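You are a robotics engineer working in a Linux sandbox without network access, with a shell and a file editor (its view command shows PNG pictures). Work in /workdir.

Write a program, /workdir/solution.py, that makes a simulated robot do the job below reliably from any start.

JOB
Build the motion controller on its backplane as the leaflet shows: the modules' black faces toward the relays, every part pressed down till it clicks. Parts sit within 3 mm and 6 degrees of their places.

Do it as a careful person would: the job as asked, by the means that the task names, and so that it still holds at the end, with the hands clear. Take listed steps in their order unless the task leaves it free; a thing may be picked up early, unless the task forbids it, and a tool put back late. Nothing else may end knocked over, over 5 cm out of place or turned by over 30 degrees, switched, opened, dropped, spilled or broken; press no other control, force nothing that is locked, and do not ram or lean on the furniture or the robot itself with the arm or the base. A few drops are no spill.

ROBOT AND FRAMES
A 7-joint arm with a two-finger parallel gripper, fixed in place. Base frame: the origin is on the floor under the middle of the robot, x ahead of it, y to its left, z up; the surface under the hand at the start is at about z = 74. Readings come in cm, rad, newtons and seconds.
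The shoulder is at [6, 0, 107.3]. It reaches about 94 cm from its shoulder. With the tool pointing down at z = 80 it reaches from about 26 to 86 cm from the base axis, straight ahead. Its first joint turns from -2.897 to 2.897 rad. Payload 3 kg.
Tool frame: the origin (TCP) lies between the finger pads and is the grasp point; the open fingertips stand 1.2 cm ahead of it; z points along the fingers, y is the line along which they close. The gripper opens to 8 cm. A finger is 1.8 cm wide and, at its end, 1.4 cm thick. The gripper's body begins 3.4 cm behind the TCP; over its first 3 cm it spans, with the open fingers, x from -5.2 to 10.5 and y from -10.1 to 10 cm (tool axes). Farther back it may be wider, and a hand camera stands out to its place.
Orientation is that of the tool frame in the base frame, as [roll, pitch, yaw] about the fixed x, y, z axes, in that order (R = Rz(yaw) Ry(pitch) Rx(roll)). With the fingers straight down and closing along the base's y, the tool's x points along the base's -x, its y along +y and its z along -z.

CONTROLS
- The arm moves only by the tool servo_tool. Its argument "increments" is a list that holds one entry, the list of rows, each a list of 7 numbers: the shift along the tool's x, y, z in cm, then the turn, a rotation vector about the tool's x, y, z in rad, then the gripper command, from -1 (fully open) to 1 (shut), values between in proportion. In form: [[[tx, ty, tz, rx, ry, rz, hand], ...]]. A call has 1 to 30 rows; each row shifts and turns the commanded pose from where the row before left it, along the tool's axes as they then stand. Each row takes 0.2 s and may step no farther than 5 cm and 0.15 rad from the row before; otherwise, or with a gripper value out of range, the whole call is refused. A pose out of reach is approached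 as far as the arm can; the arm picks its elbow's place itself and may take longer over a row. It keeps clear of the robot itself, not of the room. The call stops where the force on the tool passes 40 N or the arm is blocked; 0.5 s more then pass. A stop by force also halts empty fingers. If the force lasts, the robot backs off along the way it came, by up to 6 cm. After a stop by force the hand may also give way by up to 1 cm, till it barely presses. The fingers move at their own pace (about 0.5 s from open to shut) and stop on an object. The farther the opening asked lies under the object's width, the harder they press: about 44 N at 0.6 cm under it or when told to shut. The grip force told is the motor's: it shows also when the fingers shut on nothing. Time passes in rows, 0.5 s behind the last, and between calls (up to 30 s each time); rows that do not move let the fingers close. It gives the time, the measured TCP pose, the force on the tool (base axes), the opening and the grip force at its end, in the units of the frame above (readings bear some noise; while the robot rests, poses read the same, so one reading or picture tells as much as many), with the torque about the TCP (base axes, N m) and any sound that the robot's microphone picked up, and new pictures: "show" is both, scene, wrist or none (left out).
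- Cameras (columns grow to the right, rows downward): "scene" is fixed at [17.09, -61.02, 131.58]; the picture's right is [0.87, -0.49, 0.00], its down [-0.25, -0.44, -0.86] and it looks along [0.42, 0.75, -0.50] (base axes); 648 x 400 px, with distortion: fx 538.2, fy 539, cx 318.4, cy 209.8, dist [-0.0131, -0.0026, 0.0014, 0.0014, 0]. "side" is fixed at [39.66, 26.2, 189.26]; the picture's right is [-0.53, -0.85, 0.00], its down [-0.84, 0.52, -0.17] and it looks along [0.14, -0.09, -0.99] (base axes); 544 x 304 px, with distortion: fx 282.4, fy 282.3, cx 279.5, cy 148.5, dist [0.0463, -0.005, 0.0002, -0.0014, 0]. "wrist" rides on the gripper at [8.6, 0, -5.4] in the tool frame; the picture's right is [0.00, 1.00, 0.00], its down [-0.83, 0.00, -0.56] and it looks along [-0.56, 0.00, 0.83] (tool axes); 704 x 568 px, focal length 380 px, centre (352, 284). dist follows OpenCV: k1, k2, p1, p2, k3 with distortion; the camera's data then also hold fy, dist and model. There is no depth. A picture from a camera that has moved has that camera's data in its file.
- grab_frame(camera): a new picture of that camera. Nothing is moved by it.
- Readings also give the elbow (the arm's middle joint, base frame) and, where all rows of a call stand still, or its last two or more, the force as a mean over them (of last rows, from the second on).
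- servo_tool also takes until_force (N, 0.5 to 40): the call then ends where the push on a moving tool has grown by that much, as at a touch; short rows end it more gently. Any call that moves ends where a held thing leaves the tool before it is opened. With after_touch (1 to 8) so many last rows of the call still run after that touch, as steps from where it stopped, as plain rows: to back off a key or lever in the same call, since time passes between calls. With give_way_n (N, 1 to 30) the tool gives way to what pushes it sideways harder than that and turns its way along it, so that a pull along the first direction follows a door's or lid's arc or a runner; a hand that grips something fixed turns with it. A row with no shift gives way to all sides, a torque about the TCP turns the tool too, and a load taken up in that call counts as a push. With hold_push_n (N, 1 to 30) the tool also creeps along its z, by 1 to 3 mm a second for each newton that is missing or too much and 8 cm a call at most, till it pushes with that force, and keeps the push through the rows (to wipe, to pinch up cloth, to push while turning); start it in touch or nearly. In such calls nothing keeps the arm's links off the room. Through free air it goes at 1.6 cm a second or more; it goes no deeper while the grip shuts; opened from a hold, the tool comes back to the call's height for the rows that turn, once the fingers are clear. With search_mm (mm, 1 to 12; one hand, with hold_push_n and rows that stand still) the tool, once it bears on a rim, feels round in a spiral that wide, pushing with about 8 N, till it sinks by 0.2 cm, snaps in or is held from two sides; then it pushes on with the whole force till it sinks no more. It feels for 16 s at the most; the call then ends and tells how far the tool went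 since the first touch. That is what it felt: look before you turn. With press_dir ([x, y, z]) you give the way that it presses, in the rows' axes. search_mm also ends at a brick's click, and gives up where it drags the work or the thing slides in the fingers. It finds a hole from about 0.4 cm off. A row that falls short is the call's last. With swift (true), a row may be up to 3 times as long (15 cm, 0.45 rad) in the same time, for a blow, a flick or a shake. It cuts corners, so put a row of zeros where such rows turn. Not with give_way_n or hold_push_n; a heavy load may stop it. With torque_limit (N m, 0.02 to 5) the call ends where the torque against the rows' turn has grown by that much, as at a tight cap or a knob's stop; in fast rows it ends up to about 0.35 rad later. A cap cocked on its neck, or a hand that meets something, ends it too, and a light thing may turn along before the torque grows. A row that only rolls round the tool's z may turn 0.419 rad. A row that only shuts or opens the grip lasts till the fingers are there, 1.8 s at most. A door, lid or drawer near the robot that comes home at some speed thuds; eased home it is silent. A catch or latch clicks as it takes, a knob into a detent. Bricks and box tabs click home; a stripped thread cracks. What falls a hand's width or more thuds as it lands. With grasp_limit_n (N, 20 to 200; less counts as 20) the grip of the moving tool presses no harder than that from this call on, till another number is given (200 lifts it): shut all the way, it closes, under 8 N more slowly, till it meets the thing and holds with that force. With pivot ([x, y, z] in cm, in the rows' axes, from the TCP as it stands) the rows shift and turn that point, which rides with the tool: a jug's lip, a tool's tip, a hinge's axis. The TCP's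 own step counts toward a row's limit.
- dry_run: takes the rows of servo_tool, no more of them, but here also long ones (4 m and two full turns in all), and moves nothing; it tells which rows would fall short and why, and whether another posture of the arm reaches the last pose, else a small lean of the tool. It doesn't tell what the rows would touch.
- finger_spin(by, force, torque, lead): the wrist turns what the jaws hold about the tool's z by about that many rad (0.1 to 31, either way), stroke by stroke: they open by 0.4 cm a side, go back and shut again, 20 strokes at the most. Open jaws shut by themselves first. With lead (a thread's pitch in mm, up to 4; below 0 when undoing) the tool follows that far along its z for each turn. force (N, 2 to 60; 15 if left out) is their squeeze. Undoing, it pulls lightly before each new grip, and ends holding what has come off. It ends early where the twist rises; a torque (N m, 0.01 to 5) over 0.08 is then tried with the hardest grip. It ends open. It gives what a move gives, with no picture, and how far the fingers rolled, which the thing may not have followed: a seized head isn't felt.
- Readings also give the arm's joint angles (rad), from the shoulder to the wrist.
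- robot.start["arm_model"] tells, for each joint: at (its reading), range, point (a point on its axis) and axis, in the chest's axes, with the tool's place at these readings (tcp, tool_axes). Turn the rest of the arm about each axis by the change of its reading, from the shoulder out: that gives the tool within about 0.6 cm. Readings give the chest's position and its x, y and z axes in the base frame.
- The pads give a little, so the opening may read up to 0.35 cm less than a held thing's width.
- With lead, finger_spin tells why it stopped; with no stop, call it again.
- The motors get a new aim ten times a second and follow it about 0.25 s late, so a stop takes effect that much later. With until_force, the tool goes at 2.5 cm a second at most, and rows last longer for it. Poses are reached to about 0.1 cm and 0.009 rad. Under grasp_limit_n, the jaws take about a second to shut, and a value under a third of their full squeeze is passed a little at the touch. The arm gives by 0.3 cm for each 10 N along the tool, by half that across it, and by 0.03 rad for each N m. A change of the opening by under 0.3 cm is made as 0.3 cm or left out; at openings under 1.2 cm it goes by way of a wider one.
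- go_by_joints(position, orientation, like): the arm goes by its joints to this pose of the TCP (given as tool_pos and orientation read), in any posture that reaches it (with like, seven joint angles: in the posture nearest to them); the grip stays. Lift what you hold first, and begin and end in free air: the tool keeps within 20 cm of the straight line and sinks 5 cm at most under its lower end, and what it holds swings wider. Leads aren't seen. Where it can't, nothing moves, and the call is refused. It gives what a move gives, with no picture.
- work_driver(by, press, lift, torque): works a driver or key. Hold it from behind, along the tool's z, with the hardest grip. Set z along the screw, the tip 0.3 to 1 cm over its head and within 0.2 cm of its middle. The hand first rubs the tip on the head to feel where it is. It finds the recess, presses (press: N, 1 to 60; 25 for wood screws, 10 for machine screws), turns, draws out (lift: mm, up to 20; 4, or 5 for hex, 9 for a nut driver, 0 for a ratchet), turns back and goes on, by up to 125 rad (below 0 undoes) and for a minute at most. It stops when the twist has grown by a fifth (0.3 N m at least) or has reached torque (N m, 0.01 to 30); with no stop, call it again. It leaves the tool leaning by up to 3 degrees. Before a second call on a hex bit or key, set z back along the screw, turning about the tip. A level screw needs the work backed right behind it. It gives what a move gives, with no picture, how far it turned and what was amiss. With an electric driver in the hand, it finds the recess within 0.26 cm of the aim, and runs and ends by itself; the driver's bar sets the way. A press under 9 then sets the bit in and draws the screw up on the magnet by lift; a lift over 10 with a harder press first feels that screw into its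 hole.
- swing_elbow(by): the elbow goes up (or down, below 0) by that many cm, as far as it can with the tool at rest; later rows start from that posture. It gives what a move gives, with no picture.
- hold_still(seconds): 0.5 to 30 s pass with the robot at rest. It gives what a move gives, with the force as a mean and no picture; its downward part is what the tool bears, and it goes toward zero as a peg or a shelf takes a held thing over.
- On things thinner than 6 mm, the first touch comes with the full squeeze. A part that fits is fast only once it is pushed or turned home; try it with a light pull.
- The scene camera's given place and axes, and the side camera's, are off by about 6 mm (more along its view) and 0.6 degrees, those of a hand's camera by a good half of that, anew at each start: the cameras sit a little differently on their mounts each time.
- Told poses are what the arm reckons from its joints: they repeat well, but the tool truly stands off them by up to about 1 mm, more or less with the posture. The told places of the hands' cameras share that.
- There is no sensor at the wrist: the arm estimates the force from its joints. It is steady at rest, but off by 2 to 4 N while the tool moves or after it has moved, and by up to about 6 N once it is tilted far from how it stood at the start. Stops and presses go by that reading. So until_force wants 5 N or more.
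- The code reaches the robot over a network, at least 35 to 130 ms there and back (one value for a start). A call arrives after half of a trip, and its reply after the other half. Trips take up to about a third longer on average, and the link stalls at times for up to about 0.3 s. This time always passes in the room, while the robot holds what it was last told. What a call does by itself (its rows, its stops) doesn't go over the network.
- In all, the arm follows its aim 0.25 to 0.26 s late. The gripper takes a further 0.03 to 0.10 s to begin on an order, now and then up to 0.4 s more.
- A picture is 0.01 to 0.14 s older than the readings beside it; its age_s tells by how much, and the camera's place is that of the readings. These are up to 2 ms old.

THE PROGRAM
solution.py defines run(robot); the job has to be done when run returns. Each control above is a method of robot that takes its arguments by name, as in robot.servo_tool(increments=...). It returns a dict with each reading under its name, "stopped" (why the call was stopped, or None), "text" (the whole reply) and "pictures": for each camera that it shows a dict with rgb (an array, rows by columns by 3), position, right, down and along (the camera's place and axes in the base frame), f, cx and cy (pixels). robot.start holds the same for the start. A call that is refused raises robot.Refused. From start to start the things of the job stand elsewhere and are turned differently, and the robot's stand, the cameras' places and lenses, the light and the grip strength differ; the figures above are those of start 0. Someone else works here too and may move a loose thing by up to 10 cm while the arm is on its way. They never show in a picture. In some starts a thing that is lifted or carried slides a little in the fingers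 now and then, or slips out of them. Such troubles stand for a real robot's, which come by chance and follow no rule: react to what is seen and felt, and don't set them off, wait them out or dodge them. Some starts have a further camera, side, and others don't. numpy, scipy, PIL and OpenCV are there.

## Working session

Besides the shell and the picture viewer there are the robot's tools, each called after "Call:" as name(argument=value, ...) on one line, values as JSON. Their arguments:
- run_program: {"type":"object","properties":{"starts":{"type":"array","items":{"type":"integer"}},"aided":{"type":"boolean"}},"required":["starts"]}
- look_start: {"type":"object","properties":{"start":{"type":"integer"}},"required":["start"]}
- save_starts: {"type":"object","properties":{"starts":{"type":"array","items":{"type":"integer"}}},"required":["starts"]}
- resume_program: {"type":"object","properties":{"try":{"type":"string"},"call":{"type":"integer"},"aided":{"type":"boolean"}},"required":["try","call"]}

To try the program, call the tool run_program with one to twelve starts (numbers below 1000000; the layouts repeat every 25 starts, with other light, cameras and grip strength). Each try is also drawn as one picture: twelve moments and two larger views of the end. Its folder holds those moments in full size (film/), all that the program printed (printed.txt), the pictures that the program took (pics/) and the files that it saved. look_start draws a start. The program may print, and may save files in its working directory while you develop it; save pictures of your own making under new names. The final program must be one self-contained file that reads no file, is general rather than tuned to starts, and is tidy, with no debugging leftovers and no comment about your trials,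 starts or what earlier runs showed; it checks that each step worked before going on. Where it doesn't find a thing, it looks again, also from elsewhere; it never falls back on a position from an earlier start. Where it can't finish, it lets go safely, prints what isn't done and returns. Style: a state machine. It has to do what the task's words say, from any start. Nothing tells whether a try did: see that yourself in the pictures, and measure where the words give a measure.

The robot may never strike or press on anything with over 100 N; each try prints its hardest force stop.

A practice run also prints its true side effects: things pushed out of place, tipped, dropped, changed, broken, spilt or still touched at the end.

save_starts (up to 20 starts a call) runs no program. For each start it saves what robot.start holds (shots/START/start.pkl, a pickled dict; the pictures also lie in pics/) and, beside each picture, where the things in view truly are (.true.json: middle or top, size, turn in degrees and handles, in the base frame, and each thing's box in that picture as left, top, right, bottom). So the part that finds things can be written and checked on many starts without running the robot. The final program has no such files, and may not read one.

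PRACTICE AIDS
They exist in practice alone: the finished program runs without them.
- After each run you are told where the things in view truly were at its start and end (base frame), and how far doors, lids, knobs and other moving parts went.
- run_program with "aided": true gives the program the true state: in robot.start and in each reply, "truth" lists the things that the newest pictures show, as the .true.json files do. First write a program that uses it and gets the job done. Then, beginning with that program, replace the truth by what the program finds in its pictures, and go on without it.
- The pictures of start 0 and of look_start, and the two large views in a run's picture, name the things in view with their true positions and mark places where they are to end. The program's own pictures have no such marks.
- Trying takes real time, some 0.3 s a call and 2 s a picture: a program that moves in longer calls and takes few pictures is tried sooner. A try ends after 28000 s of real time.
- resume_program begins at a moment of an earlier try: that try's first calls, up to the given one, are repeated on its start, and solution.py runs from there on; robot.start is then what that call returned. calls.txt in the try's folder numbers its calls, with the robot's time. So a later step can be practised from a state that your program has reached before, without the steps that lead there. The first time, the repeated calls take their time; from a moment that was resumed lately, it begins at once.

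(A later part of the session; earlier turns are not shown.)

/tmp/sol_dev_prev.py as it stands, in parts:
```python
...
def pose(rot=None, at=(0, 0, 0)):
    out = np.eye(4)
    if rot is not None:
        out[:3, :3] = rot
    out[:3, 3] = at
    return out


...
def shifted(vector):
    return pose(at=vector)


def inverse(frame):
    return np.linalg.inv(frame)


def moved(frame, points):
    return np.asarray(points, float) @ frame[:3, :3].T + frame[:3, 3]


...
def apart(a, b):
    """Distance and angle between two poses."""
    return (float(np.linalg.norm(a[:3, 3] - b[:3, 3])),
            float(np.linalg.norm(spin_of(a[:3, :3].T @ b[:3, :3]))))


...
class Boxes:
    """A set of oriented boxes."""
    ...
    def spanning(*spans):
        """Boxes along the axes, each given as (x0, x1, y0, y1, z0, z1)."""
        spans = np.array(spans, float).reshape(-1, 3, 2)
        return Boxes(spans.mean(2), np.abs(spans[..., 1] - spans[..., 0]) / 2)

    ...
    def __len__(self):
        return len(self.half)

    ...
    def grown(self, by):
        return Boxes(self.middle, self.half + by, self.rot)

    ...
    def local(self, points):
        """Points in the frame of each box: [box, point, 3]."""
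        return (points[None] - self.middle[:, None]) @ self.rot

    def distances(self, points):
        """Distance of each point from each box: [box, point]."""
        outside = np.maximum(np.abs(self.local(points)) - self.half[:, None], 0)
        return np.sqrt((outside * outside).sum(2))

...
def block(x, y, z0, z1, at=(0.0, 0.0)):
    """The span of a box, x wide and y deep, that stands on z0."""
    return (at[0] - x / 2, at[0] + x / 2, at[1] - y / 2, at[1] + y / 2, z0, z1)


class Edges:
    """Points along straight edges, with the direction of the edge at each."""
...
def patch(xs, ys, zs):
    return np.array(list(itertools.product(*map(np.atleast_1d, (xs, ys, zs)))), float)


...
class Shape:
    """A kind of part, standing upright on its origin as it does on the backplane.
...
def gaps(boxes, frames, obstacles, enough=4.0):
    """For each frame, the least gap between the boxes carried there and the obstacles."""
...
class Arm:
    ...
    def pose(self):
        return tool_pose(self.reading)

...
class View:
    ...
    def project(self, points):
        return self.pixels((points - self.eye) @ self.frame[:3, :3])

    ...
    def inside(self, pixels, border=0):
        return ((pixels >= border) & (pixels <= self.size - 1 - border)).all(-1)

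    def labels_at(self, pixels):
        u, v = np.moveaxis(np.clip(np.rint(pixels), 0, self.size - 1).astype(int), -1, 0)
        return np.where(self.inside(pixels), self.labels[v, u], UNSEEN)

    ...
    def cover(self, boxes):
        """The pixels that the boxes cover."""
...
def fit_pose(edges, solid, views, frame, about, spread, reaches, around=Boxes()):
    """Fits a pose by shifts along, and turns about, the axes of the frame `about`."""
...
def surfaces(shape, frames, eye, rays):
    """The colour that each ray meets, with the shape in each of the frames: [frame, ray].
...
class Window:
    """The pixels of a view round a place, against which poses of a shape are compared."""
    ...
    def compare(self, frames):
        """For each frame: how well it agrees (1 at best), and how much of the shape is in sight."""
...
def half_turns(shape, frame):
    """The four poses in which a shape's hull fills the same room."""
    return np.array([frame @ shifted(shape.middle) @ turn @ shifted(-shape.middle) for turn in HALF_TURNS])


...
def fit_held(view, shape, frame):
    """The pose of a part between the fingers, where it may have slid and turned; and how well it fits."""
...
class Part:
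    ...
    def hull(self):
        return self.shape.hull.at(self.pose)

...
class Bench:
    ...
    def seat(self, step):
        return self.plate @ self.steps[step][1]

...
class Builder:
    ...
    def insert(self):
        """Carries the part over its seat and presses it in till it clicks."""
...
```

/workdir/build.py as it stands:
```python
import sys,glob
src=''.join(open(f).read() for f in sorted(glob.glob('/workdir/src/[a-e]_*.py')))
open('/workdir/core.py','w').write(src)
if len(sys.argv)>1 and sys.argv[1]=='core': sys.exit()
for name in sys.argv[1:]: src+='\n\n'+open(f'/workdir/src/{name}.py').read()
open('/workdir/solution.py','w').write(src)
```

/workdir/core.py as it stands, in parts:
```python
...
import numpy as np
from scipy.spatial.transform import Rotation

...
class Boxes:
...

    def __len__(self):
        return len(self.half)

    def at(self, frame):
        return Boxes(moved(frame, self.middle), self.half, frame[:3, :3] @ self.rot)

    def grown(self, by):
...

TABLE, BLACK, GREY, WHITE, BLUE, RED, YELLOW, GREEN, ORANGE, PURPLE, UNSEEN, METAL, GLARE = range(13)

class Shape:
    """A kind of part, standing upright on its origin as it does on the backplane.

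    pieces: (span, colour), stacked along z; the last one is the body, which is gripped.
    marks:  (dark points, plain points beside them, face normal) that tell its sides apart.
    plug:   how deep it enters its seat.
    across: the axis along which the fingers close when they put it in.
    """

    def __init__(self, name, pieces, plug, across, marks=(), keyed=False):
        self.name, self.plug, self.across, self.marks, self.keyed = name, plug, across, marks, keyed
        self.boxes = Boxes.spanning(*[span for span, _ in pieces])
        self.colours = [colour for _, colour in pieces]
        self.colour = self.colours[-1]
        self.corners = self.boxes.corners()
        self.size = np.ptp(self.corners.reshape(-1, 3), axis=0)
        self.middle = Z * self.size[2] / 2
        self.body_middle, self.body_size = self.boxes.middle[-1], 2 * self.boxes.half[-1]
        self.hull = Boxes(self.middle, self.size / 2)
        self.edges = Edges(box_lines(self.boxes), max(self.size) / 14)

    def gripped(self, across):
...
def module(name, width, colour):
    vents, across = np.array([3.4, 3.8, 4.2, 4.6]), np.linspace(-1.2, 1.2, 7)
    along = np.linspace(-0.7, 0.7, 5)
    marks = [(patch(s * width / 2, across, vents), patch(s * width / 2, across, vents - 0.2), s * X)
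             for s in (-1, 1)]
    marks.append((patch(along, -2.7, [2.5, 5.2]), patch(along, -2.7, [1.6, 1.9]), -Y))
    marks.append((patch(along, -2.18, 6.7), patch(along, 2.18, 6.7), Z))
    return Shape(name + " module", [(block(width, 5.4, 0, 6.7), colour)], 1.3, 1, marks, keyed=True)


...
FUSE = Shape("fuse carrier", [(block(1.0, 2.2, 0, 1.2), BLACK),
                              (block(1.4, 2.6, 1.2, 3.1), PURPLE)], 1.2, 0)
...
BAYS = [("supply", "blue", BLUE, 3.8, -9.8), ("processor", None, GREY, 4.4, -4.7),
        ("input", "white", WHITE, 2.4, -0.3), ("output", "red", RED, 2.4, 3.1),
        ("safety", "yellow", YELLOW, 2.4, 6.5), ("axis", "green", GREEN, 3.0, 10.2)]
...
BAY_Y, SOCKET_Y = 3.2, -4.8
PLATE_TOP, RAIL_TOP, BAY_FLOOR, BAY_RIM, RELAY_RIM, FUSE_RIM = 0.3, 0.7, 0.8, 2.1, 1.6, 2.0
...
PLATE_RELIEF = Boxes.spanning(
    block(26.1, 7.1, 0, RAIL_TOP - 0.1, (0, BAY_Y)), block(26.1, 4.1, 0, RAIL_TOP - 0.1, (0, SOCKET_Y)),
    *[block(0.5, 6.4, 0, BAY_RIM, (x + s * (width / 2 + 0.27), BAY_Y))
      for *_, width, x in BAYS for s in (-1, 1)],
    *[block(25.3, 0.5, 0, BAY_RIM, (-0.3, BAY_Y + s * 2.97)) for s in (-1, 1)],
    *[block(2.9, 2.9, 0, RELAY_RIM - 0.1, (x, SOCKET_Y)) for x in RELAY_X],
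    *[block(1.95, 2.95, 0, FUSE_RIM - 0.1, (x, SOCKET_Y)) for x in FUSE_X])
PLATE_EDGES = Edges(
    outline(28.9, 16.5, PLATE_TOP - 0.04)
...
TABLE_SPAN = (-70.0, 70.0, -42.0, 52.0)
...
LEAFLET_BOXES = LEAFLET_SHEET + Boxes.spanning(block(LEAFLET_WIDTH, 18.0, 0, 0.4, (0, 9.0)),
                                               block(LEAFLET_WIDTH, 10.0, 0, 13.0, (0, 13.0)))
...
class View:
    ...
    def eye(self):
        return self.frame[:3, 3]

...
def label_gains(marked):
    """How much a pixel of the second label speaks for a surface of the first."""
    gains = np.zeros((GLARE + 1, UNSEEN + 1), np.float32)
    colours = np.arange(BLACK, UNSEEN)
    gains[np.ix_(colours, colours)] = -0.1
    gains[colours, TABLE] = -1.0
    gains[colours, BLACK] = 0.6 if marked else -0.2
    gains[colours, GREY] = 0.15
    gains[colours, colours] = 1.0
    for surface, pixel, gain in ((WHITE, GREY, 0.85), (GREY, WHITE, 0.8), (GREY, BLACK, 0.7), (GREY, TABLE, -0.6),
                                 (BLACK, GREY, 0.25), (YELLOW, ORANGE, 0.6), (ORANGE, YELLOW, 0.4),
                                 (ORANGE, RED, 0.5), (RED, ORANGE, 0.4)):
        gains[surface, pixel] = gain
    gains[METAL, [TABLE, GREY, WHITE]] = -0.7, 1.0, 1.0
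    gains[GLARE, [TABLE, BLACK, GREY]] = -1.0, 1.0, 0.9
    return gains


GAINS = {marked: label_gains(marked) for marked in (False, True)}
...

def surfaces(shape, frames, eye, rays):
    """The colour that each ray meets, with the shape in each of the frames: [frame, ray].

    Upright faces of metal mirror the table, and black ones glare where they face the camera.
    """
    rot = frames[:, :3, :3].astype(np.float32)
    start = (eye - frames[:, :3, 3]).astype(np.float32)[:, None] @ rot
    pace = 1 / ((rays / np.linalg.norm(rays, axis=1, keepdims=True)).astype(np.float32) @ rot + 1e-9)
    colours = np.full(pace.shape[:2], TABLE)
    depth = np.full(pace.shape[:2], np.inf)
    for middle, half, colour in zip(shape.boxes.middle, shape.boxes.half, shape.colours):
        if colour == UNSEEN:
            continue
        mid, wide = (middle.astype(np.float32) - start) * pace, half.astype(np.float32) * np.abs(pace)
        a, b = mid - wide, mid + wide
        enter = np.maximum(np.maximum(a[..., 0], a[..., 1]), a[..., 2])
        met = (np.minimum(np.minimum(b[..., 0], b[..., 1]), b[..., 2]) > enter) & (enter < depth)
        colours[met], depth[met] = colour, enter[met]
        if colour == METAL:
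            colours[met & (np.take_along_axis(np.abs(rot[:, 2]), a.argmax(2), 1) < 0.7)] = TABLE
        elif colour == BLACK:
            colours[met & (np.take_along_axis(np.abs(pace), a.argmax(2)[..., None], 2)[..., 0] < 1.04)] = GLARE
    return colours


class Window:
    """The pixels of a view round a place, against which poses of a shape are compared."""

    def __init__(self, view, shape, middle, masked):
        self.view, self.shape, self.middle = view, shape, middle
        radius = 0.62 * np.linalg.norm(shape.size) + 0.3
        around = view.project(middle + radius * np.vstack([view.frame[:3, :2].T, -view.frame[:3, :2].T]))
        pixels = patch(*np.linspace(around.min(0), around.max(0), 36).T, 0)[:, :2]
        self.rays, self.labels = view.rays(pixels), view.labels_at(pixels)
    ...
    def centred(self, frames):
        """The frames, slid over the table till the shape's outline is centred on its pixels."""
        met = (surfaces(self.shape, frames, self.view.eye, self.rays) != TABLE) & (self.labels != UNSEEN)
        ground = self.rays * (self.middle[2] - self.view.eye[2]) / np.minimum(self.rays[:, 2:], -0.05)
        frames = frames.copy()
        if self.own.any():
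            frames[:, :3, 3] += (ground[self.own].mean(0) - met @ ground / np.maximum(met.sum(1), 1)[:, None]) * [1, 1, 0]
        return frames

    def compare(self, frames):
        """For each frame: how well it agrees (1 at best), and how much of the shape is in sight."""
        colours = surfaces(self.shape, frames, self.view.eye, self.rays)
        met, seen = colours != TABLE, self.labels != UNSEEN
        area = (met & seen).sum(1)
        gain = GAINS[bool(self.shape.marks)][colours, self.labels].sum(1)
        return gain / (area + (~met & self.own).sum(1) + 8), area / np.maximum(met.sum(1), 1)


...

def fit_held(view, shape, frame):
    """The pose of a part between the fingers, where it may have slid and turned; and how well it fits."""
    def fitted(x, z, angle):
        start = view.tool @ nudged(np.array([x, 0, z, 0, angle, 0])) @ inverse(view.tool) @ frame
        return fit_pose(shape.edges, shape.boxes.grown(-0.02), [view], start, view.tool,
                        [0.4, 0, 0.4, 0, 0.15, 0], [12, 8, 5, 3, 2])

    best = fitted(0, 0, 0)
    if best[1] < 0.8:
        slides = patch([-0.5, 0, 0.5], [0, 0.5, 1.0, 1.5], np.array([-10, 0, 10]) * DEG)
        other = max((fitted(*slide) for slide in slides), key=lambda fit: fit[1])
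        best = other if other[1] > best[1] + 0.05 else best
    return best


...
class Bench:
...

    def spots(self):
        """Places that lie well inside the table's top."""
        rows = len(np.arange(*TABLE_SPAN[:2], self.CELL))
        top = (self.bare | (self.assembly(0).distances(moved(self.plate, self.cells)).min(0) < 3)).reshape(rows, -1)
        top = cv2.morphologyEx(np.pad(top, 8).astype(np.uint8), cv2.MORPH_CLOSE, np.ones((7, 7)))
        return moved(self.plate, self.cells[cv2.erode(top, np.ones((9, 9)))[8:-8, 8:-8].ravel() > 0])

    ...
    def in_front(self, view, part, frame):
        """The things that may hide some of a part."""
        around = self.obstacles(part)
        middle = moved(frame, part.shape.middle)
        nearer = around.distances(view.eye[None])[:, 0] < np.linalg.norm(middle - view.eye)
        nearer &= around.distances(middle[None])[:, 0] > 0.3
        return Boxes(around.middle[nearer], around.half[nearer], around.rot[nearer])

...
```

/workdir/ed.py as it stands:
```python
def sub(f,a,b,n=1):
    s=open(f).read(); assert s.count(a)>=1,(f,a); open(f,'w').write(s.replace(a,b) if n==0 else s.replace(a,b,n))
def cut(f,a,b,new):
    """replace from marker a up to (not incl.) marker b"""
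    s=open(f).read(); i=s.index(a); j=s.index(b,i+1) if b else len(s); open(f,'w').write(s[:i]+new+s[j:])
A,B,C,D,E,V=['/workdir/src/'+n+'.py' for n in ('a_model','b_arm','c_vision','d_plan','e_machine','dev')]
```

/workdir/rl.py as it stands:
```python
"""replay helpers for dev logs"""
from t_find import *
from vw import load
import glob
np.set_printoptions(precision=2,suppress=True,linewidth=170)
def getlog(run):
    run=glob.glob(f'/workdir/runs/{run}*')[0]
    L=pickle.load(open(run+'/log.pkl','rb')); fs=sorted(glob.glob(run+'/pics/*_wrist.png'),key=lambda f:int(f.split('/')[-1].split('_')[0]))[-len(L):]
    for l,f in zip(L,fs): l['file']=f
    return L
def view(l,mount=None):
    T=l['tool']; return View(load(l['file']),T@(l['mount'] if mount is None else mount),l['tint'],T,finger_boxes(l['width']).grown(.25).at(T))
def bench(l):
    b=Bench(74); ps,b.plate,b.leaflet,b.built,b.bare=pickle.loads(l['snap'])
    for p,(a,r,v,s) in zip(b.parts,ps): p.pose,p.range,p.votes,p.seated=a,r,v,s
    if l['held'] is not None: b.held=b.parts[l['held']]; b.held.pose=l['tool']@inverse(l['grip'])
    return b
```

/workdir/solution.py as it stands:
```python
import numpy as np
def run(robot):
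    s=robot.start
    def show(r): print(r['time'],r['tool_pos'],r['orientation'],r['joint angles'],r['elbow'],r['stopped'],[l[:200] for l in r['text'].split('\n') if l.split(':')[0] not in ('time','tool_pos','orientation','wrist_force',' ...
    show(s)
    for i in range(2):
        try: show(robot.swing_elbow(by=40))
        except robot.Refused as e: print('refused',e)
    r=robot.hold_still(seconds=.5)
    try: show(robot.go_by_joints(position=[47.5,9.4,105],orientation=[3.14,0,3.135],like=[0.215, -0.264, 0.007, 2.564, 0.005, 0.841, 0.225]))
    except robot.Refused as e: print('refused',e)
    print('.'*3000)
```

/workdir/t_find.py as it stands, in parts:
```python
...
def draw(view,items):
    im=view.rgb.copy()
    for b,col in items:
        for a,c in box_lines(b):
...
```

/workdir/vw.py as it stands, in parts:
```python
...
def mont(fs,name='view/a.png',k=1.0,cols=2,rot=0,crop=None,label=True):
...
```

```bash
cd /workdir
cp /tmp/sol_dev_prev.py solution.py; cat t_mem.py | head -40; cat vw.py; sed -n 1,40p t_find.py
```

```text
from rl import *
L=getlog('009'); ims=[]
for i in list(range(1,11))+[52,53,54,55,56]:
    l=L[i]; v=view(l,L[20]['mount']); b=bench(L[20])
    tr=[t for t in l['truth'] if 'memory' in t['name']]
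    F=find_parts(v,SH,b.plate,v.cover(b.fixtures(0 if i<11 else 7).grown(.15)))
    out=[]
    for f in F:
        u=min(l['truth'],key=lambda t:np.linalg.norm(t['centre']-f.middle)); d=np.linalg.norm(u['centre']-f.middle)
        if f.shape is MEMORY or 'memory' in u['name'] or not np.allclose(u['size'],f.shape.size,atol=.11): out.append('%s<%s a%.2f d%.2f up%s r%.0f'%(f.shape.name,u['name'],f.agreement,d,f.pose[2,:3].round(),np.linalg.norm(f.middle-v.eye)))
    print(i,len(F),bool(tr),out)
from PIL import Image, ImageDraw
import glob, json, numpy as np
def mont(fs,name='view/a.png',k=1.0,cols=2,rot=0,crop=None,label=True):
    ims=[(Image.open(f) if isinstance(f,str) else Image.fromarray(f)).convert('RGB') for f in fs]
    if crop: ims=[im.crop(crop) for im in ims]
    ims=[im.rotate(rot) for im in ims]
    w,h=int(max(i.width for i in ims)*k),int(max(i.height for i in ims)*k)
    M=Image.new('RGB',(w*cols,h*((len(ims)+cols-1)//cols)))
    for i,im in enumerate(ims):
        im=im.resize((int(im.width*k),int(im.height*k)),Image.LANCZOS)
        if label and isinstance(fs[i],str): ImageDraw.Draw(im).text((3,3),fs[i].split('/')[-1],fill='red')
        M.paste(im,((i%cols)*w,(i//cols)*h))
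    M.save(name)
def load(f):
    c=json.load(open(f[:-4]+'.json')); c={k:(np.array(v) if isinstance(v,list) else v) for k,v in c.items()}
    c['rgb']=np.array(Image.open(f).convert('RGB')); return c
def proj(c,P):
    d=np.atleast_2d(P)-c['position']; z=d@c['along']
    return np.c_[c['cx']+c['f']*(d@c['right'])/z, c['cy']+c.get('fy',c['f'])*(d@c['down'])/z]
from t_lab import *
import time,json
PL=pickle.load(open('plates.pkl','rb'))
STEPS=leaflet_steps(); SH=list(dict.fromkeys(s for s,_ in STEPS))
def truth(s):
    T=json.load(open(f'shots/{s}/pics/000_scene.true.json'))['things']
    for cam in ('side','wrist'):
        for t in json.load(open(f'shots/{s}/pics/000_{cam}.true.json'))['things']:
            if not any(t['centre']==u['centre'] for u in T): T.append(t)
    return T
def draw(view,items):
    im=view.rgb.copy()
    for b,col in items:
        for a,c in box_lines(b):
            p=view.project(np.array([a,c]))
            if p.min()>-3000: cv2.line(im,*[tuple((q*16).astype(int).tolist()) for q in p],col,1,cv2.LINE_AA,4)
    return im
if __name__=='__main__':
  ims=[]
  for s in range(25):
    S=pickle.load(open(f'shots/{s}/start.pkl','rb')); T=tool_pose(S)
    V={k:View(p,told_camera(p),None,T,finger_boxes(8).grown(.25).at(T) if k=='wrist' else Boxes()) for k,p in S['pictures'].items()}
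    P=PL[s].copy(); v=V['wrist']; t=time.time()
    L,m=find_leaflet(list(V.values()),P); rel=inverse(P)@L; t1=time.time()-t
    mask=v.cover(PLATE_BOXES.at(P).grown(.2)+LEAFLET_BOXES.at(L).grown(1))
    P[2,3]=74
    F=find_parts(v,SH,P,mask); TT=truth(s)
    line=[]
    for f in F:
        c=moved(f.pose,f.shape.middle); u=min(TT,key=lambda t:np.linalg.norm(t['centre']-c)); d=np.linalg.norm(u['centre']-c)
        ok=np.allclose(u['size'],f.shape.size,atol=.11) and abs(f.pose[2,0])>.9
        dy=np.degrees(wrap(2*(np.arctan2(f.pose[1,2],f.pose[0,2])-np.radians(u['yaw'])))/2)
        if (not ok or d>1.8 or abs(dy)>12 or f.agreement<.65) and not (f.shape is FUSE and d>3 and abs(f.pose[2,0])>.9): line.append('%s a%.2f s%.2f d%.1f y%.0f up%s r%.0f'%(f.shape.name[:9],f.agreement,f.sight,d,dy,np.abs(f.pose[2,:3]).argmax(),f.range))
    miss=[t['name'][:9] for t in TT if (v.labels_at(v.project(np.array(t['centre'])+CORNERS*max(t['size'])/2))!=UNSEEN).all() and np.linalg.norm(t['centre']-v.eye)<55 and not any(np.linalg.norm(t['centre']-moved(f.pose,f.shape.middle))<2 for f in F)]
    print(s,len(F),line,'MISS',miss)
    ims.append(draw(v,[(f.shape.boxes.at(f.pose),(255,0,255)) for f in F]+[(LEAFLET_SHEET.at(L),(255,0,0))]))
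  pickle.dump(ims,open('/tmp/ims.pkl','wb'))
```

```bash
cd /workdir && cat > /tmp/m.py <<'EOF'
import sys; sys.path.insert(0,'/workdir')
from rl import *
L=getlog('012_start36'); ims=[]
idx=[i for i,l in enumerate(L) if l['state']=='APPROACH' and l['focus']==7]
print(idx)
for i in idx[1:5]:
    l=L[i]; v=view(l); b=bench(l); p=b.parts[7]
    c=v.project(p.middle).astype(int); sl=(slice(c[1]-90,c[1]+90),slice(c[0]-90,c[0]+90))
    ims+= [np.clip(v.rgb[sl].astype(float)*1.5,0,255).astype(np.uint8), PAL[v.labels][sl]]
    m=v.cover(Boxes())
    print(i,p.up,Window(v,p.shape,p.middle,m).compare(p.pose[None]), fit_pose(p.shape.edges,p.shape.boxes.grown(-.02),[v],p.pose,shifted(p.middle),[.3,.3,0,0,0,.15],[8,5,3,2])[1])
mont(ims,k=1.3,cols=4)
mont([L[7]['file'],L[10]['file']],name='view/b.png',k=.85)
EOF
python3 /tmp/m.py
```

```text
[61, 63, 65, 66, 68, 70, 78, 80, 82, 90, 98, 106, 108, 110, 112, 120]
63 [1. 0. 0.] (array([0.69]), array([1.])) 0.9181818181818182
65 [0. 0. 1.] (array([0.57]), array([1.])) 0.8888888888888888
66 [0. 0. 1.] (array([0.2]), array([1.])) 0.8518518518518519
68 [0. 0. 1.] (array([0.31]), array([1.])) 0.8292682926829268
```

View /workdir/view/a.png

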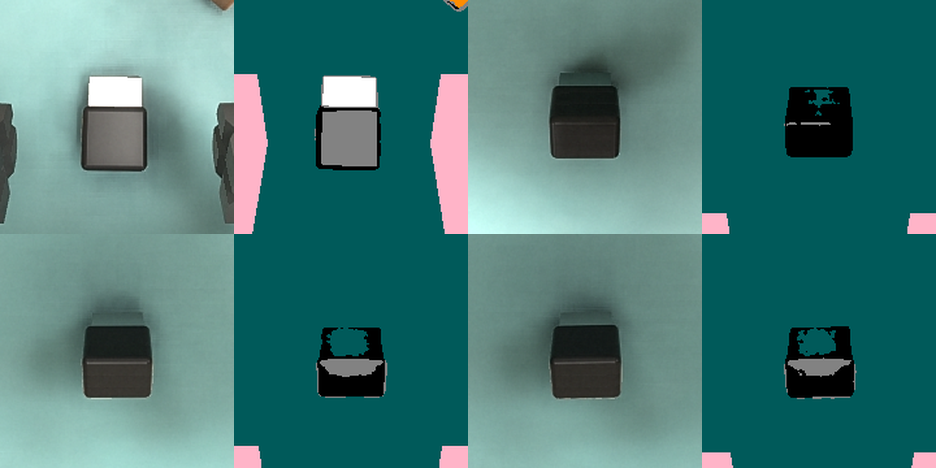

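View /workdir/view/b.png

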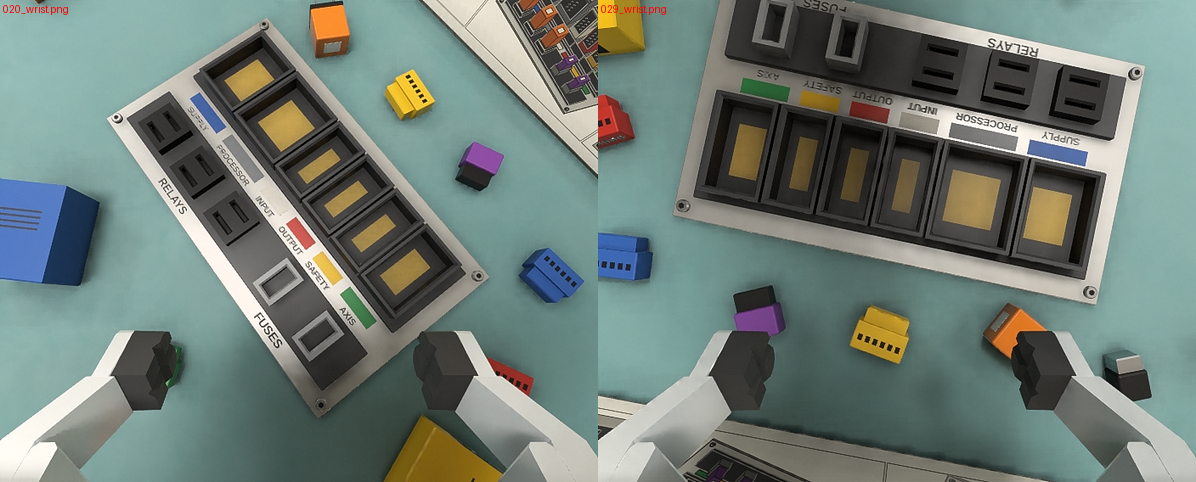

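```bash
cd /workdir && cat > /tmp/m.py <<'EOF'
import sys; sys.path.insert(0,'/workdir')
from rl import *
ims=[]
L=getlog('012_start35'); S=[i for i,l in enumerate(L) if l['state']=='SEARCH']; print(S)
for run,i in (('012_start35',S[-24]),('012_start35',S[-23]),('012_start33',7),('012_start29',9)):
    L=getlog(run); l=L[i]; v=view(l); b=bench(L[max(i,12)])
    c=np.clip(v.project(b.plate[:3,3]).astype(int),[230,170],[470,398]); sl=(slice(c[1]-170,c[1]+170),slice(c[0]-230,c[0]+230))
    ims+=[v.rgb[sl],PAL[v.labels][sl]]
    if 'S' and run.endswith('35'): print([t for t in l['truth'] if 'fuse' in t['name']])
mont(ims,k=.72,cols=4)
EOF
python3 /tmp/m.py
```

```text
[15, 39, 115, 116, 117, 118, 119, 120, 121, 122, 123, 124, 125, 126, 127, 128, 129, 130, 131, 132, 133, 134, 135, 136, 137, 138]
[{'name': 'fuse carrier', 'centre': [54.6, -71.2, 74.7], 'size': [1.4, 2.6, 3.1], 'yaw': 156.0, 'tilt': 90, 'foot_top_z': [74.0, 75.4]}]
[{'name': 'fuse carrier', 'centre': [54.6, -71.2, 74.7], 'size': [1.4, 2.6, 3.1], 'yaw': 156.0, 'tilt': 90, 'foot_top_z': [74.0, 75.4]}]
```

View /workdir/view/a.png

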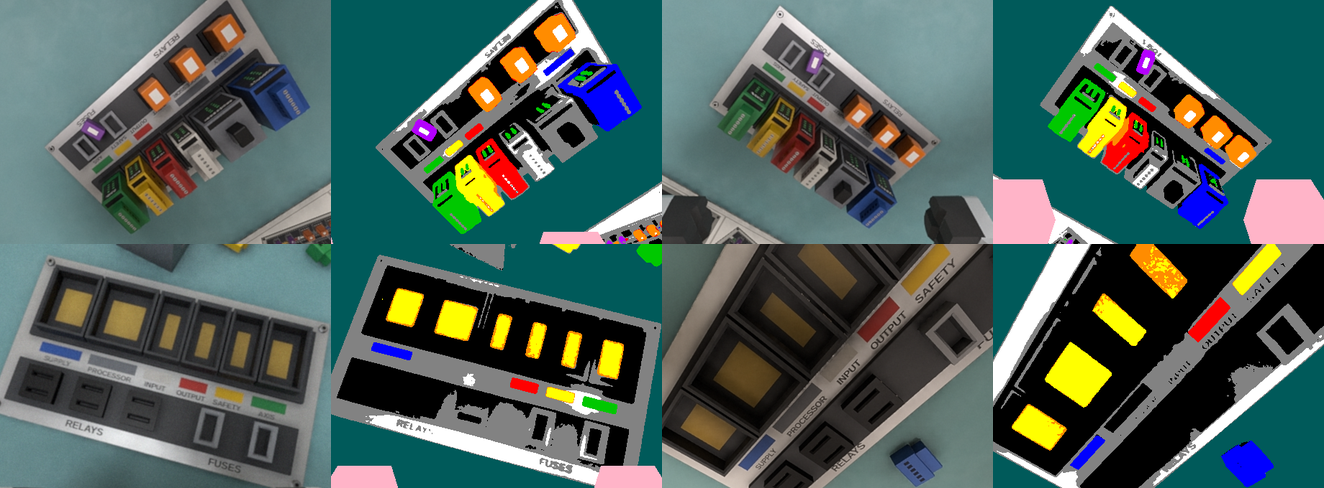

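```bash
cd /workdir && cat > /tmp/e1.py <<'EOF'
import sys; sys.path.insert(0,'/workdir')
from ed import *
# ---- model
sub(A,'''    def __len__(self):
        return len(self.half)
''','''    def __len__(self):
        return len(self.half)

    def __getitem__(self, which):
        return Boxes(self.middle[which], self.half[which], self.rot[which].reshape(-1, 3, 3))
''')
sub(A,"TABLE, BLACK, GREY, WHITE, BLUE, RED, YELLOW, GREEN, ORANGE, PURPLE, UNSEEN, METAL, GLARE = range(13)",
"""# What a pixel is labelled as; the last three are further looks that a surface may have.
TABLE, BLACK, GREY, WHITE, BLUE, RED, YELLOW, GREEN, ORANGE, PURPLE, UNSEEN, METAL, GLARE, SHEEN = range(14)""")
sub(A,'''    across: the axis along which the fingers close when they put it in.
    """

    def __init__(self, name, pieces, plug, across, marks=(), keyed=False):
        self.name, self.plug, self.across, self.marks, self.keyed = name, plug, across, marks, keyed
''','''    across: the axis along which the fingers close when they put it in.
    inlays: (span, colour) of what is set into its top.
    """

    def __init__(self, name, pieces, plug, across, marks=(), inlays=(), keyed=False):
        self.name, self.plug, self.across, self.marks, self.keyed = name, plug, across, marks, keyed
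        self.looks = [(Boxes.spanning(span), colour) for span, colour in (*pieces, *inlays)]
''')
sub(A,'''    return Shape(name + " module", [(block(width, 5.4, 0, 6.7), colour)], 1.3, 1, marks, keyed=True)''',
'''    inlays = [(block(width - 0.3, 0.6, 6.6, 6.71, (0, -2.18)), GLARE), (block(1.25, 3.0, 6.6, 6.71), UNSEEN)]
    return Shape(name + " module", [(block(width, 5.4, 0, 6.7), colour)], 1.3, 1, marks, inlays, keyed=True)''')
sub(A,'''PLATE_EDGES = Edges(''','''PLATE_SHEET = Boxes.spanning(block(28.9, 16.5, 0, PLATE_TOP - 0.1),
                             *[block(0.8, 0.8, 0, 0.65, (i * 13.55, j * 7.35)) for i in (-1, 1) for j in (-1, 1)])
PLATE_LOOKS = ([(PLATE_SHEET, WHITE), (PLATE_RELIEF, GLARE)]
               + [(Boxes.spanning(block(width - 1.1, 3.5, 0, BAY_FLOOR, (x, BAY_Y))), YELLOW) for *_, width, x in BAYS]
               + [(Boxes.spanning(block(width + 0.2, 1.0, 0, PLATE_TOP, (x, -1.19))), colour)
                  for _, _, colour, width, x in BAYS])
PLATE_EDGES = Edges(''')
# ---- vision
sub(C,"gains = np.zeros((GLARE + 1, UNSEEN + 1), np.float32)","gains = np.zeros((SHEEN + 1, UNSEEN + 1), np.float32)")
sub(C,"    return gains\n","    gains[SHEEN, [TABLE, BLACK, GREY]] = -0.2, 1.0, 0.5\n    return gains\n")
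cut(C,"def surfaces(shape","class Window:",'''def surfaces(shape, frames, eye, rays):
    """The look of what each ray meets with the shape in each frame, and its distance: [frame, ray].

    Upright faces mirror the table if they are of metal, and a little if they are black;
    black ones glare where they face the camera.
    """
    rot = frames[:, :3, :3].astype(np.float32)
    start = (eye - frames[:, :3, 3]).astype(np.float32)[:, None] @ rot
    pace = 1 / ((rays / np.linalg.norm(rays, axis=1, keepdims=True)).astype(np.float32) @ rot + 1e-9)
    looks = np.full(pace.shape[:2], TABLE)
    depth = np.full(pace.shape[:2], np.inf, np.float32)
    for middle, half, colour in zip(shape.boxes.middle, shape.boxes.half, shape.colours):
        if colour == UNSEEN:
            continue
        mid, wide = (middle.astype(np.float32) - start) * pace, half.astype(np.float32) * np.abs(pace)
        a, b = mid - wide, mid + wide
        enter = np.maximum(np.maximum(a[..., 0], a[..., 1]), a[..., 2])
        met = (np.minimum(np.minimum(b[..., 0], b[..., 1]), b[..., 2]) > enter) & (enter < depth)
        frame, ray = np.nonzero(met)
        look, depth[met] = np.full(len(ray), colour), enter[met]
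        if colour in (METAL, BLACK):
            face = a[met].argmax(1)
            look[np.abs(rot[frame, 2, face]) < 0.7] = TABLE if colour == METAL else SHEEN
            look[(colour == BLACK) & (np.abs(pace[frame, ray, face]) < 1.04)] = GLARE
        looks[met] = look
    return looks, depth


''')
sub(C,"met = (surfaces(self.shape, frames, self.view.eye, self.rays) != TABLE) &","met = (surfaces(self.shape, frames, self.view.eye, self.rays)[0] != TABLE) &")
sub(C,"colours = surfaces(self.shape, frames, self.view.eye, self.rays)\n","colours = surfaces(self.shape, frames, self.view.eye, self.rays)[0]\n")
cut(C,"def fit_held(",None,'''# ---------------------------------------------------------------------------- finding a part in any pose

def likeness(marked):
    """Which labels a surface of each look may get."""
    allowed = GAINS[marked] >= 0.4
    allowed[UNSEEN] = allowed[:, UNSEEN] = allowed[[TABLE, SHEEN], TABLE] = True
    return allowed


class Clues:
    """Which pixels of a view the known things account for, and how far off these things are."""

    def __init__(self, view, scenery):
        self.view, shape = view, view.labels.shape
        rays = view.rays(patch(*map(np.arange, shape), 0)[:, 1::-1])
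        rays /= np.linalg.norm(rays, axis=1, keepdims=True)
        depth, looks, upright = np.full(len(rays), 200.0), np.full(len(rays), UNSEEN), np.zeros(len(rays), bool)
        for box, look in ((boxes[i], look) for boxes, look in scenery for i in range(len(boxes))):
            index = np.flatnonzero(view.cover(box))
            pace = 1 / (rays[index] @ box.rot[0] + 1e-9)
            enter = (-box.local(view.eye[None])[0] * pace - box.half * np.abs(pace))
            nearer = enter.max(1) < depth[index]
            index, enter = index[nearer], enter[nearer]
            depth[index], looks[index], upright[index] = enter.max(1), look, enter.argmax(1) < 2
        self.depth = depth.reshape(shape)
        self.explained = np.zeros(shape, bool)
        for look, where in [(look, looks == look) for look in np.unique(looks)] + [(GLARE, upright)]:
            near = cv2.dilate(where.reshape(shape).astype(np.uint8), np.ones((5, 5))) > 0
            self.explained |= near & likeness(False)[look][view.labels]

    def at(self, pixels, shape):
        """How much each pixel speaks for each look of a shape's surface, and the depth behind it."""
        u, v = np.clip(np.rint(pixels), 0, self.view.size - 1).astype(int).T
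        labels, explained = self.view.labels_at(pixels), self.explained[v, u]
        telling = GAINS[False][:, labels] >= 0.8
        gains = np.where(likeness(bool(shape.marks))[:, labels], 1.0 * (telling & ~explained), -0.5 - 0.5 * explained)
        gains[TABLE] = 0
        return gains.astype(np.float32), self.depth[v, u]


def likely_places(clues, shape, grid, cell):
    """The points of a grid [x, y, z, 3] where the views agree best on an unknown thing like the shape."""
    points, votes = grid.reshape(-1, 3), 0.0
    for clue in clues:
        gains, depth = clue.at(clue.view.project(points), shape)
        distance = np.linalg.norm(points - clue.view.eye, axis=1)
        looks = [SHEEN, METAL] if shape.colour == BLACK else [shape.colour]
        votes = votes + gains[looks].max(0) * (distance < np.minimum(depth, 50))
    votes = ndimage.gaussian_filter(votes.reshape(grid.shape[:3]), 0.2 * min(shape.size) / cell + 0.3)
    peaks = (votes == ndimage.maximum_filter(votes, int(max(shape.size) / cell) | 1)) & (votes > 0.5)
    return sorted(zip(votes[peaks], grid[peaks]), key=lambda place: -place[0])


class Witness:
    """The clues of one view round a place, against which any pose of a shape can be tried."""

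    def __init__(self, clue, shape, middle):
        view, radius = clue.view, 0.6 * np.linalg.norm(shape.size) + 0.6
        around = view.project(middle + radius * np.vstack([view.frame[:3, :2].T, -view.frame[:3, :2].T]))
        pixels = patch(*np.linspace(around.min(0), around.max(0), 28).T, 0)[:, :2]
        self.view, self.shape, self.rays = view, shape, view.rays(pixels)
        self.gains, self.depth = clue.at(pixels, shape)
        self.gains *= (2 * radius / 27) ** 2 / (shape.size @ np.roll(shape.size, 1) / 2)
        self.offer = self.gains[[GLARE if c == BLACK else c for c in shape.colours]].max(0).clip(0).sum()

    def support(self, frames):
        """The area that speaks for each frame, less that against it, in outlines of the shape."""
        looks, depth = surfaces(self.shape, frames, self.view.eye, self.rays)
        return (self.gains[looks, np.arange(len(self.rays))] * (depth < self.depth + 0.2)).sum(1)


def search_pose(clues, shape, place, solids):
    """The pose near a place that the views support best, and how well; None if they show too little."""
    witnesses = [Witness(clue, shape, place) for clue in clues if clue.view.inside(clue.view.project(place))]
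    witnesses = sorted(witnesses, key=lambda w: -min(w.offer, 0.6) / np.linalg.norm(w.view.eye - place))[:5]
    if len(witnesses) < 2:
        return None, 0.0
    solids = solids[solids.distances(place[None])[:, 0] < max(shape.size) + 2]
    chance, size = np.random.default_rng(0), max(shape.size)

    def merits(frames):
        gap = gaps(shape.boxes[-1], frames, solids, 1.0)
        return (np.mean([w.support(frames) for w in witnesses], 0) + 0.4 * np.minimum(gap + 0.05, 0)
                - 0.2 * np.maximum(gaps(shape.hull, frames, solids, 2.0) - 0.15, 0))

    def scattered(frames, count, shift, turn):
        frames = np.repeat(frames @ shifted(shape.middle), count, 0)
        shaken = (np.arange(len(frames)) % count > 0)[:, None]
        frames[:, :3, :3] @= Rotation.from_rotvec(shaken * chance.normal(0, turn, (len(frames), 3))).as_matrix()
        frames[:, :3, 3] += shaken * chance.normal(0, shift, (len(frames), 3))
        return frames @ shifted(-shape.middle)

    frames = scattered(shifted(place - shape.middle)[None], 1200, 0.12 * size, 3.0)
    scores = merits(frames)
    for keep, count, spread in ((40, 16, 1.0), (30, 16, 0.8), (20, 20, 0.6), (12, 24, 0.45), (8, 30, 0.3), (6, 30, 0.2),
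                                (4, 40, 0.12)):
        trials = scattered(frames[np.argsort(-scores)[:keep]], count, 0.08 * size * spread, 0.25 * spread)
        scores = merits(trials).reshape(keep, count)
        frames, scores = trials[np.arange(keep) * count + scores.argmax(1)], scores.max(1)
    fits = [fit_stray(shape, frame, [w.view for w in witnesses], solids) for frame in frames]
    scores = merits(np.array([frame for frame, _ in fits]))
    best = np.argmax(scores + [0.5 * share for _, share in fits])
    return fits[best][0], (scores[best], fits[best][1], np.mean([w.offer for w in witnesses]))


def fit_stray(shape, frame, views, solids):
    about = shifted(moved(frame, shape.middle))
    return fit_pose(shape.edges, shape.boxes.grown(-0.02), views, frame, about, [0.15] * 3 + [0.1] * 3,
                    [5, 4, 3, 2], solids.grown(-0.1))
''')
sub(A,"from scipy.spatial.transform import Rotation","from scipy import ndimage\nfrom scipy.spatial.transform import Rotation")
# ---- bench
sub(D,'''    def spots(self):''','''    def scenery(self, but=None):
        """All that is known, in detail: boxes, each set with its look."""
        looks = [(Boxes.spanning((*TABLE_SPAN, -1, 0)), TABLE), *PLATE_LOOKS]
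        looks += [(boxes.at(seat), look) for shape, seat in self.steps[:self.built] for boxes, look in shape.looks]
        return ([(boxes.at(self.plate), look) for boxes, look in looks]
                + [(LEAFLET_BOXES.at(self.leaflet).grown(0.3), UNSEEN)]
                + [(p.hull.grown(0.15), UNSEEN) for p in self.loose if p is not but])

    def solids(self, but=None):
        return sum((boxes for boxes, _ in self.scenery(but)), Boxes())

    def grid(self, cell):
        """Points over the backplane and the table round it: [x, y, z, 3]."""
        axes = np.arange(-36, 36, cell), np.arange(-26, 30, cell), np.arange(0.5, 13, cell)
        return moved(self.plate, np.stack(np.meshgrid(*axes, indexing="ij"), -1))

    def spots(self):''')
sub(D,"        return Boxes(around.middle[nearer], around.half[nearer], around.rot[nearer])","        return around[nearer]")
EOF
python3 /tmp/e1.py && python3 build.py core && cat > t_stray.py <<'EOF'
from rl import *
import time
def trial(L,idx,b,shape,ims,true=None):
    t=time.time(); V=[view(L[i],L[idx[-1]]['mount']) for i in idx]; sc=b.scenery(); CL=[Clues(v,sc) for v in V]; t1=time.time()
    pl=likely_places(CL,shape,b.grid(.6),.6); t2=time.time()
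    print(shape.name,'clues %.1f vote %.1f'%(t1-t,t2-t1),[(round(v,1),moved(inverse(b.plate),p).round(1).tolist()) for v,p in pl[:3]])
    res=[]
    for v,p in pl[:2]:
        t=time.time(); f,s=search_pose(CL,shape,p,b.solids())
        if f is None: continue
        err=''
        if true is not None: err='err %.2f cm %.0f deg'%(np.linalg.norm(moved(f,shape.middle)-moved(true,shape.middle)),np.degrees(min(apart(h,true)[1] for h in half_turns(shape,f))))
        print('    ',np.round(s,2),moved(inverse(b.plate)@f,shape.middle),f[2,:3],err,'%.1fs'%(time.time()-t)); res.append(f)
    if res:
        m=moved(res[0],shape.middle)
        for v in sorted([v for v in V if v.inside(v.project(m),60)],key=lambda v:np.linalg.norm(v.eye-m))[:3]:
            c=v.project(m).astype(int); ims.append(draw(v,[(shape.boxes.at(res[0]),(0,255,255))])[c[1]-60:c[1]+60,c[0]-60:c[0]+60])
if __name__=='__main__':
    ims=[]
    for run in ('012_start35','010_start25'):
        L=getlog(run); S=[i for i,l in enumerate(L) if l['state']=='SEARCH'][-24:]
        b=bench(L[S[-1]]); P=b.plate[:3,3]
        idx=[i for i in S if view(L[i]).inside(view(L[i]).project(P),30)]; print(run,idx,b.built)
        trial(L,idx,b,FUSE,ims)
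        if run.endswith('35'):
            for k in (8,7,11):
                b=bench(L[S[-1]]); true=b.seat(k); shape=b.steps[k][0]; b.steps=b.steps[:k]+b.steps[k+1:]; b.built-=1
                trial(L,idx,b,shape,ims,true)
    mont(ims,k=1.6,cols=6)
EOF
python3 t_stray.py
```

```text
012_start35 [115, 116, 117, 121, 122, 123, 124, 128, 129, 132, 133] 15
fuse carrier clues 3.3 vote 0.4 [(np.float32(6.2), [7.2, -6.8, 2.9])]
     [0.53 0.89 0.67] [ 7.23 -6.12  2.31] [-0.01 -0.02  1.  ]  0.8s
white terminal block clues 3.2 vote 0.4 [(np.float32(0.6), [0.0, 2.8, 8.9])]
     [0.1  0.62 0.16] [-0.74  3.19  8.27] [ 0.39 -0.04  0.92] err 0.54 cm 23 deg 0.8s
memory block clues 3.2 vote 0.4 []
green terminal block clues 3.2 vote 0.4 [(np.float32(0.5), [-10.2, 0.4, 4.7])]
     [-0.2   0.56  0.13] [-9.91 -0.06  4.23] [ 0.08  1.   -0.05] err 20.71 cm 90 deg 0.7s
010_start25 [131, 132, 133, 139, 140, 143, 144, 148, 149] 16
fuse carrier clues 2.6 vote 0.3 [(np.float32(2.8), [10.2, -0.8, 2.3])]
     [0.45 0.8  0.67] [10.22 -1.98  2.27] [ 0.02  0.75 -0.67]  0.8s
```

View /workdir/view/a.png

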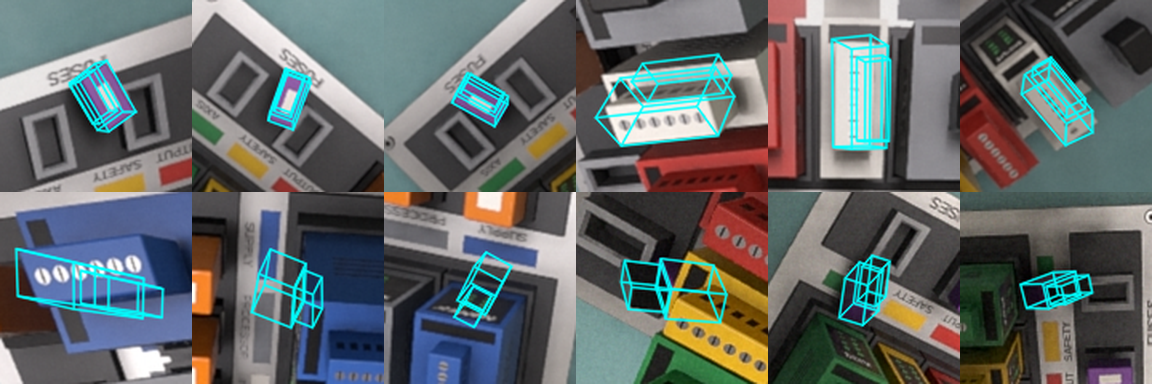

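```bash
cd /workdir
cat > /tmp/ins.py <<'EOF'
import glob,re,collections,numpy as np
R=collections.defaultdict(list)
for f in sorted(glob.glob('/workdir/runs/01[02]*/printed.txt')):
    name=None;seq=[]
    for l in open(f):
        m=re.match(r'  MOVE (.*) SEAT',l)
        if m: name=m.group(1).split()[-1] if 'block' not in m.group(1) else m.group(1).split()[-2]; seq=[]
        m=re.match(r"    c\d+ (\{.*?\}) \[(.*?)\] F \[(.*?)\] w ([\d.]+) (.*)",l)
        if m and name: seq.append((m.group(1),float(m.group(2).split(',')[2]),float(m.group(3).split(',')[2]),m.group(5)))
        if 'INSERT ->' in l and name:
            s=[x for x in seq if "'until_force': 7" in x[0] or 'search' in x[0]][1:]
            if s:
                z=s[-1][1]
                R[name].append(' '.join(('c' if 'until' in a else 's')+'%+.2f/%.0f%s'%(b-z,c,'*' if 'snap' in d else '') for a,b,c,d in s)+('' if 'VERIFY' in l else ' FAIL'))
            name=None
for k,v in R.items():
    print(k,len(v),collections.Counter(re.sub(r'[-+\d./]','',x) for x in v)); print('   ',' | '.join(v[:14]))
EOF
python3 /tmp/ins.py
```

```text
module 85 Counter({'c s*': 80, 'c s s*': 4, 'c s s FAIL': 1})
    c+1.09/-0 s+0.00/-2* | c+1.17/-1 s+0.00/-2* | c+0.16/-1 s+0.00/-2* | c+1.18/0 s+0.00/0* | c+0.15/-1 s+0.00/-2* | c+1.22/-3 s+0.00/-2* | c+0.10/1 s+0.00/0* | c+0.14/1 s+0.00/-0* | c+0.13/2 s+0.00/-0* | c+0.12/4 s+0.00/1* | c+0.12/2 s+0.00/1* | c+1.13/-3 s+0.00/1* | c+0.15/2 s+0.00/3* | c+0.13/-0 s+0.00/0*
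terminal 56 Counter({'c s*': 56})
    c+0.72/-0 s+0.00/0* | c+0.72/1 s+0.00/-2* | c+0.70/-2 s+0.00/0* | c+0.76/-0 s+0.00/0* | c+0.12/2 s+0.00/1* | c+0.65/0 s+0.00/-0* | c+0.10/1 s+0.00/1* | c+0.73/-0 s+0.00/-1* | c+0.13/3 s+0.00/2* | c+0.82/-2 s+0.00/2* | c+0.09/7 s+0.00/2* | c+0.84/3 s+0.00/1* | c+0.12/4 s+0.00/1* | c+0.76/1 s+0.00/2*
memory 11 Counter({'c s*': 11})
    c+0.73/-0 s+0.00/-0* | c+0.09/1 s+0.00/2* | c+0.71/1 s+0.00/1* | c+0.11/5 s+0.00/1* | c+0.13/2 s+0.00/3* | c+0.69/3 s+0.00/4* | c+0.71/-0 s+0.00/-2* | c+0.12/-0 s+0.00/2* | c+0.69/1 s+0.00/-0* | c+0.70/1 s+0.00/1* | c+0.14/0 s+0.00/-0*
relay 33 Counter({'c s*': 33})
    c+0.64/3 s+0.00/-0* | c+0.76/-0 s+0.00/3* | c+0.66/2 s+0.00/2* | c+0.61/4 s+0.00/-1* | c+0.61/2 s+0.00/0* | c+0.60/2 s+0.00/2* | c+0.64/1 s+0.00/3* | c+0.70/-0 s+0.00/-4* | c+0.64/2 s+0.00/2* | c+0.75/2 s+0.00/4* | c+0.61/4 s+0.00/4* | c+0.61/4 s+0.00/3* | c+0.62/3 s+0.00/0* | c+0.63/4 s+0.00/0*
carrier 19 Counter({'c s*': 19})
    c+0.56/-0 s+0.00/1* | c+1.01/-0 s+0.00/-2* | c+1.01/-0 s+0.00/2* | c+0.51/4 s+0.00/3* | c+0.91/3 s+0.00/3* | c+0.57/2 s+0.00/5* | c+0.81/2 s+0.00/6* | c+0.67/-0 s+0.00/4* | c+0.81/3 s+0.00/6* | c+1.12/3 s+0.00/4* | c+1.04/1 s+0.00/5* | c+1.06/1 s+0.00/2* | c+0.65/-1 s+0.00/-1* | c+0.57/1 s+0.00/4*
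```

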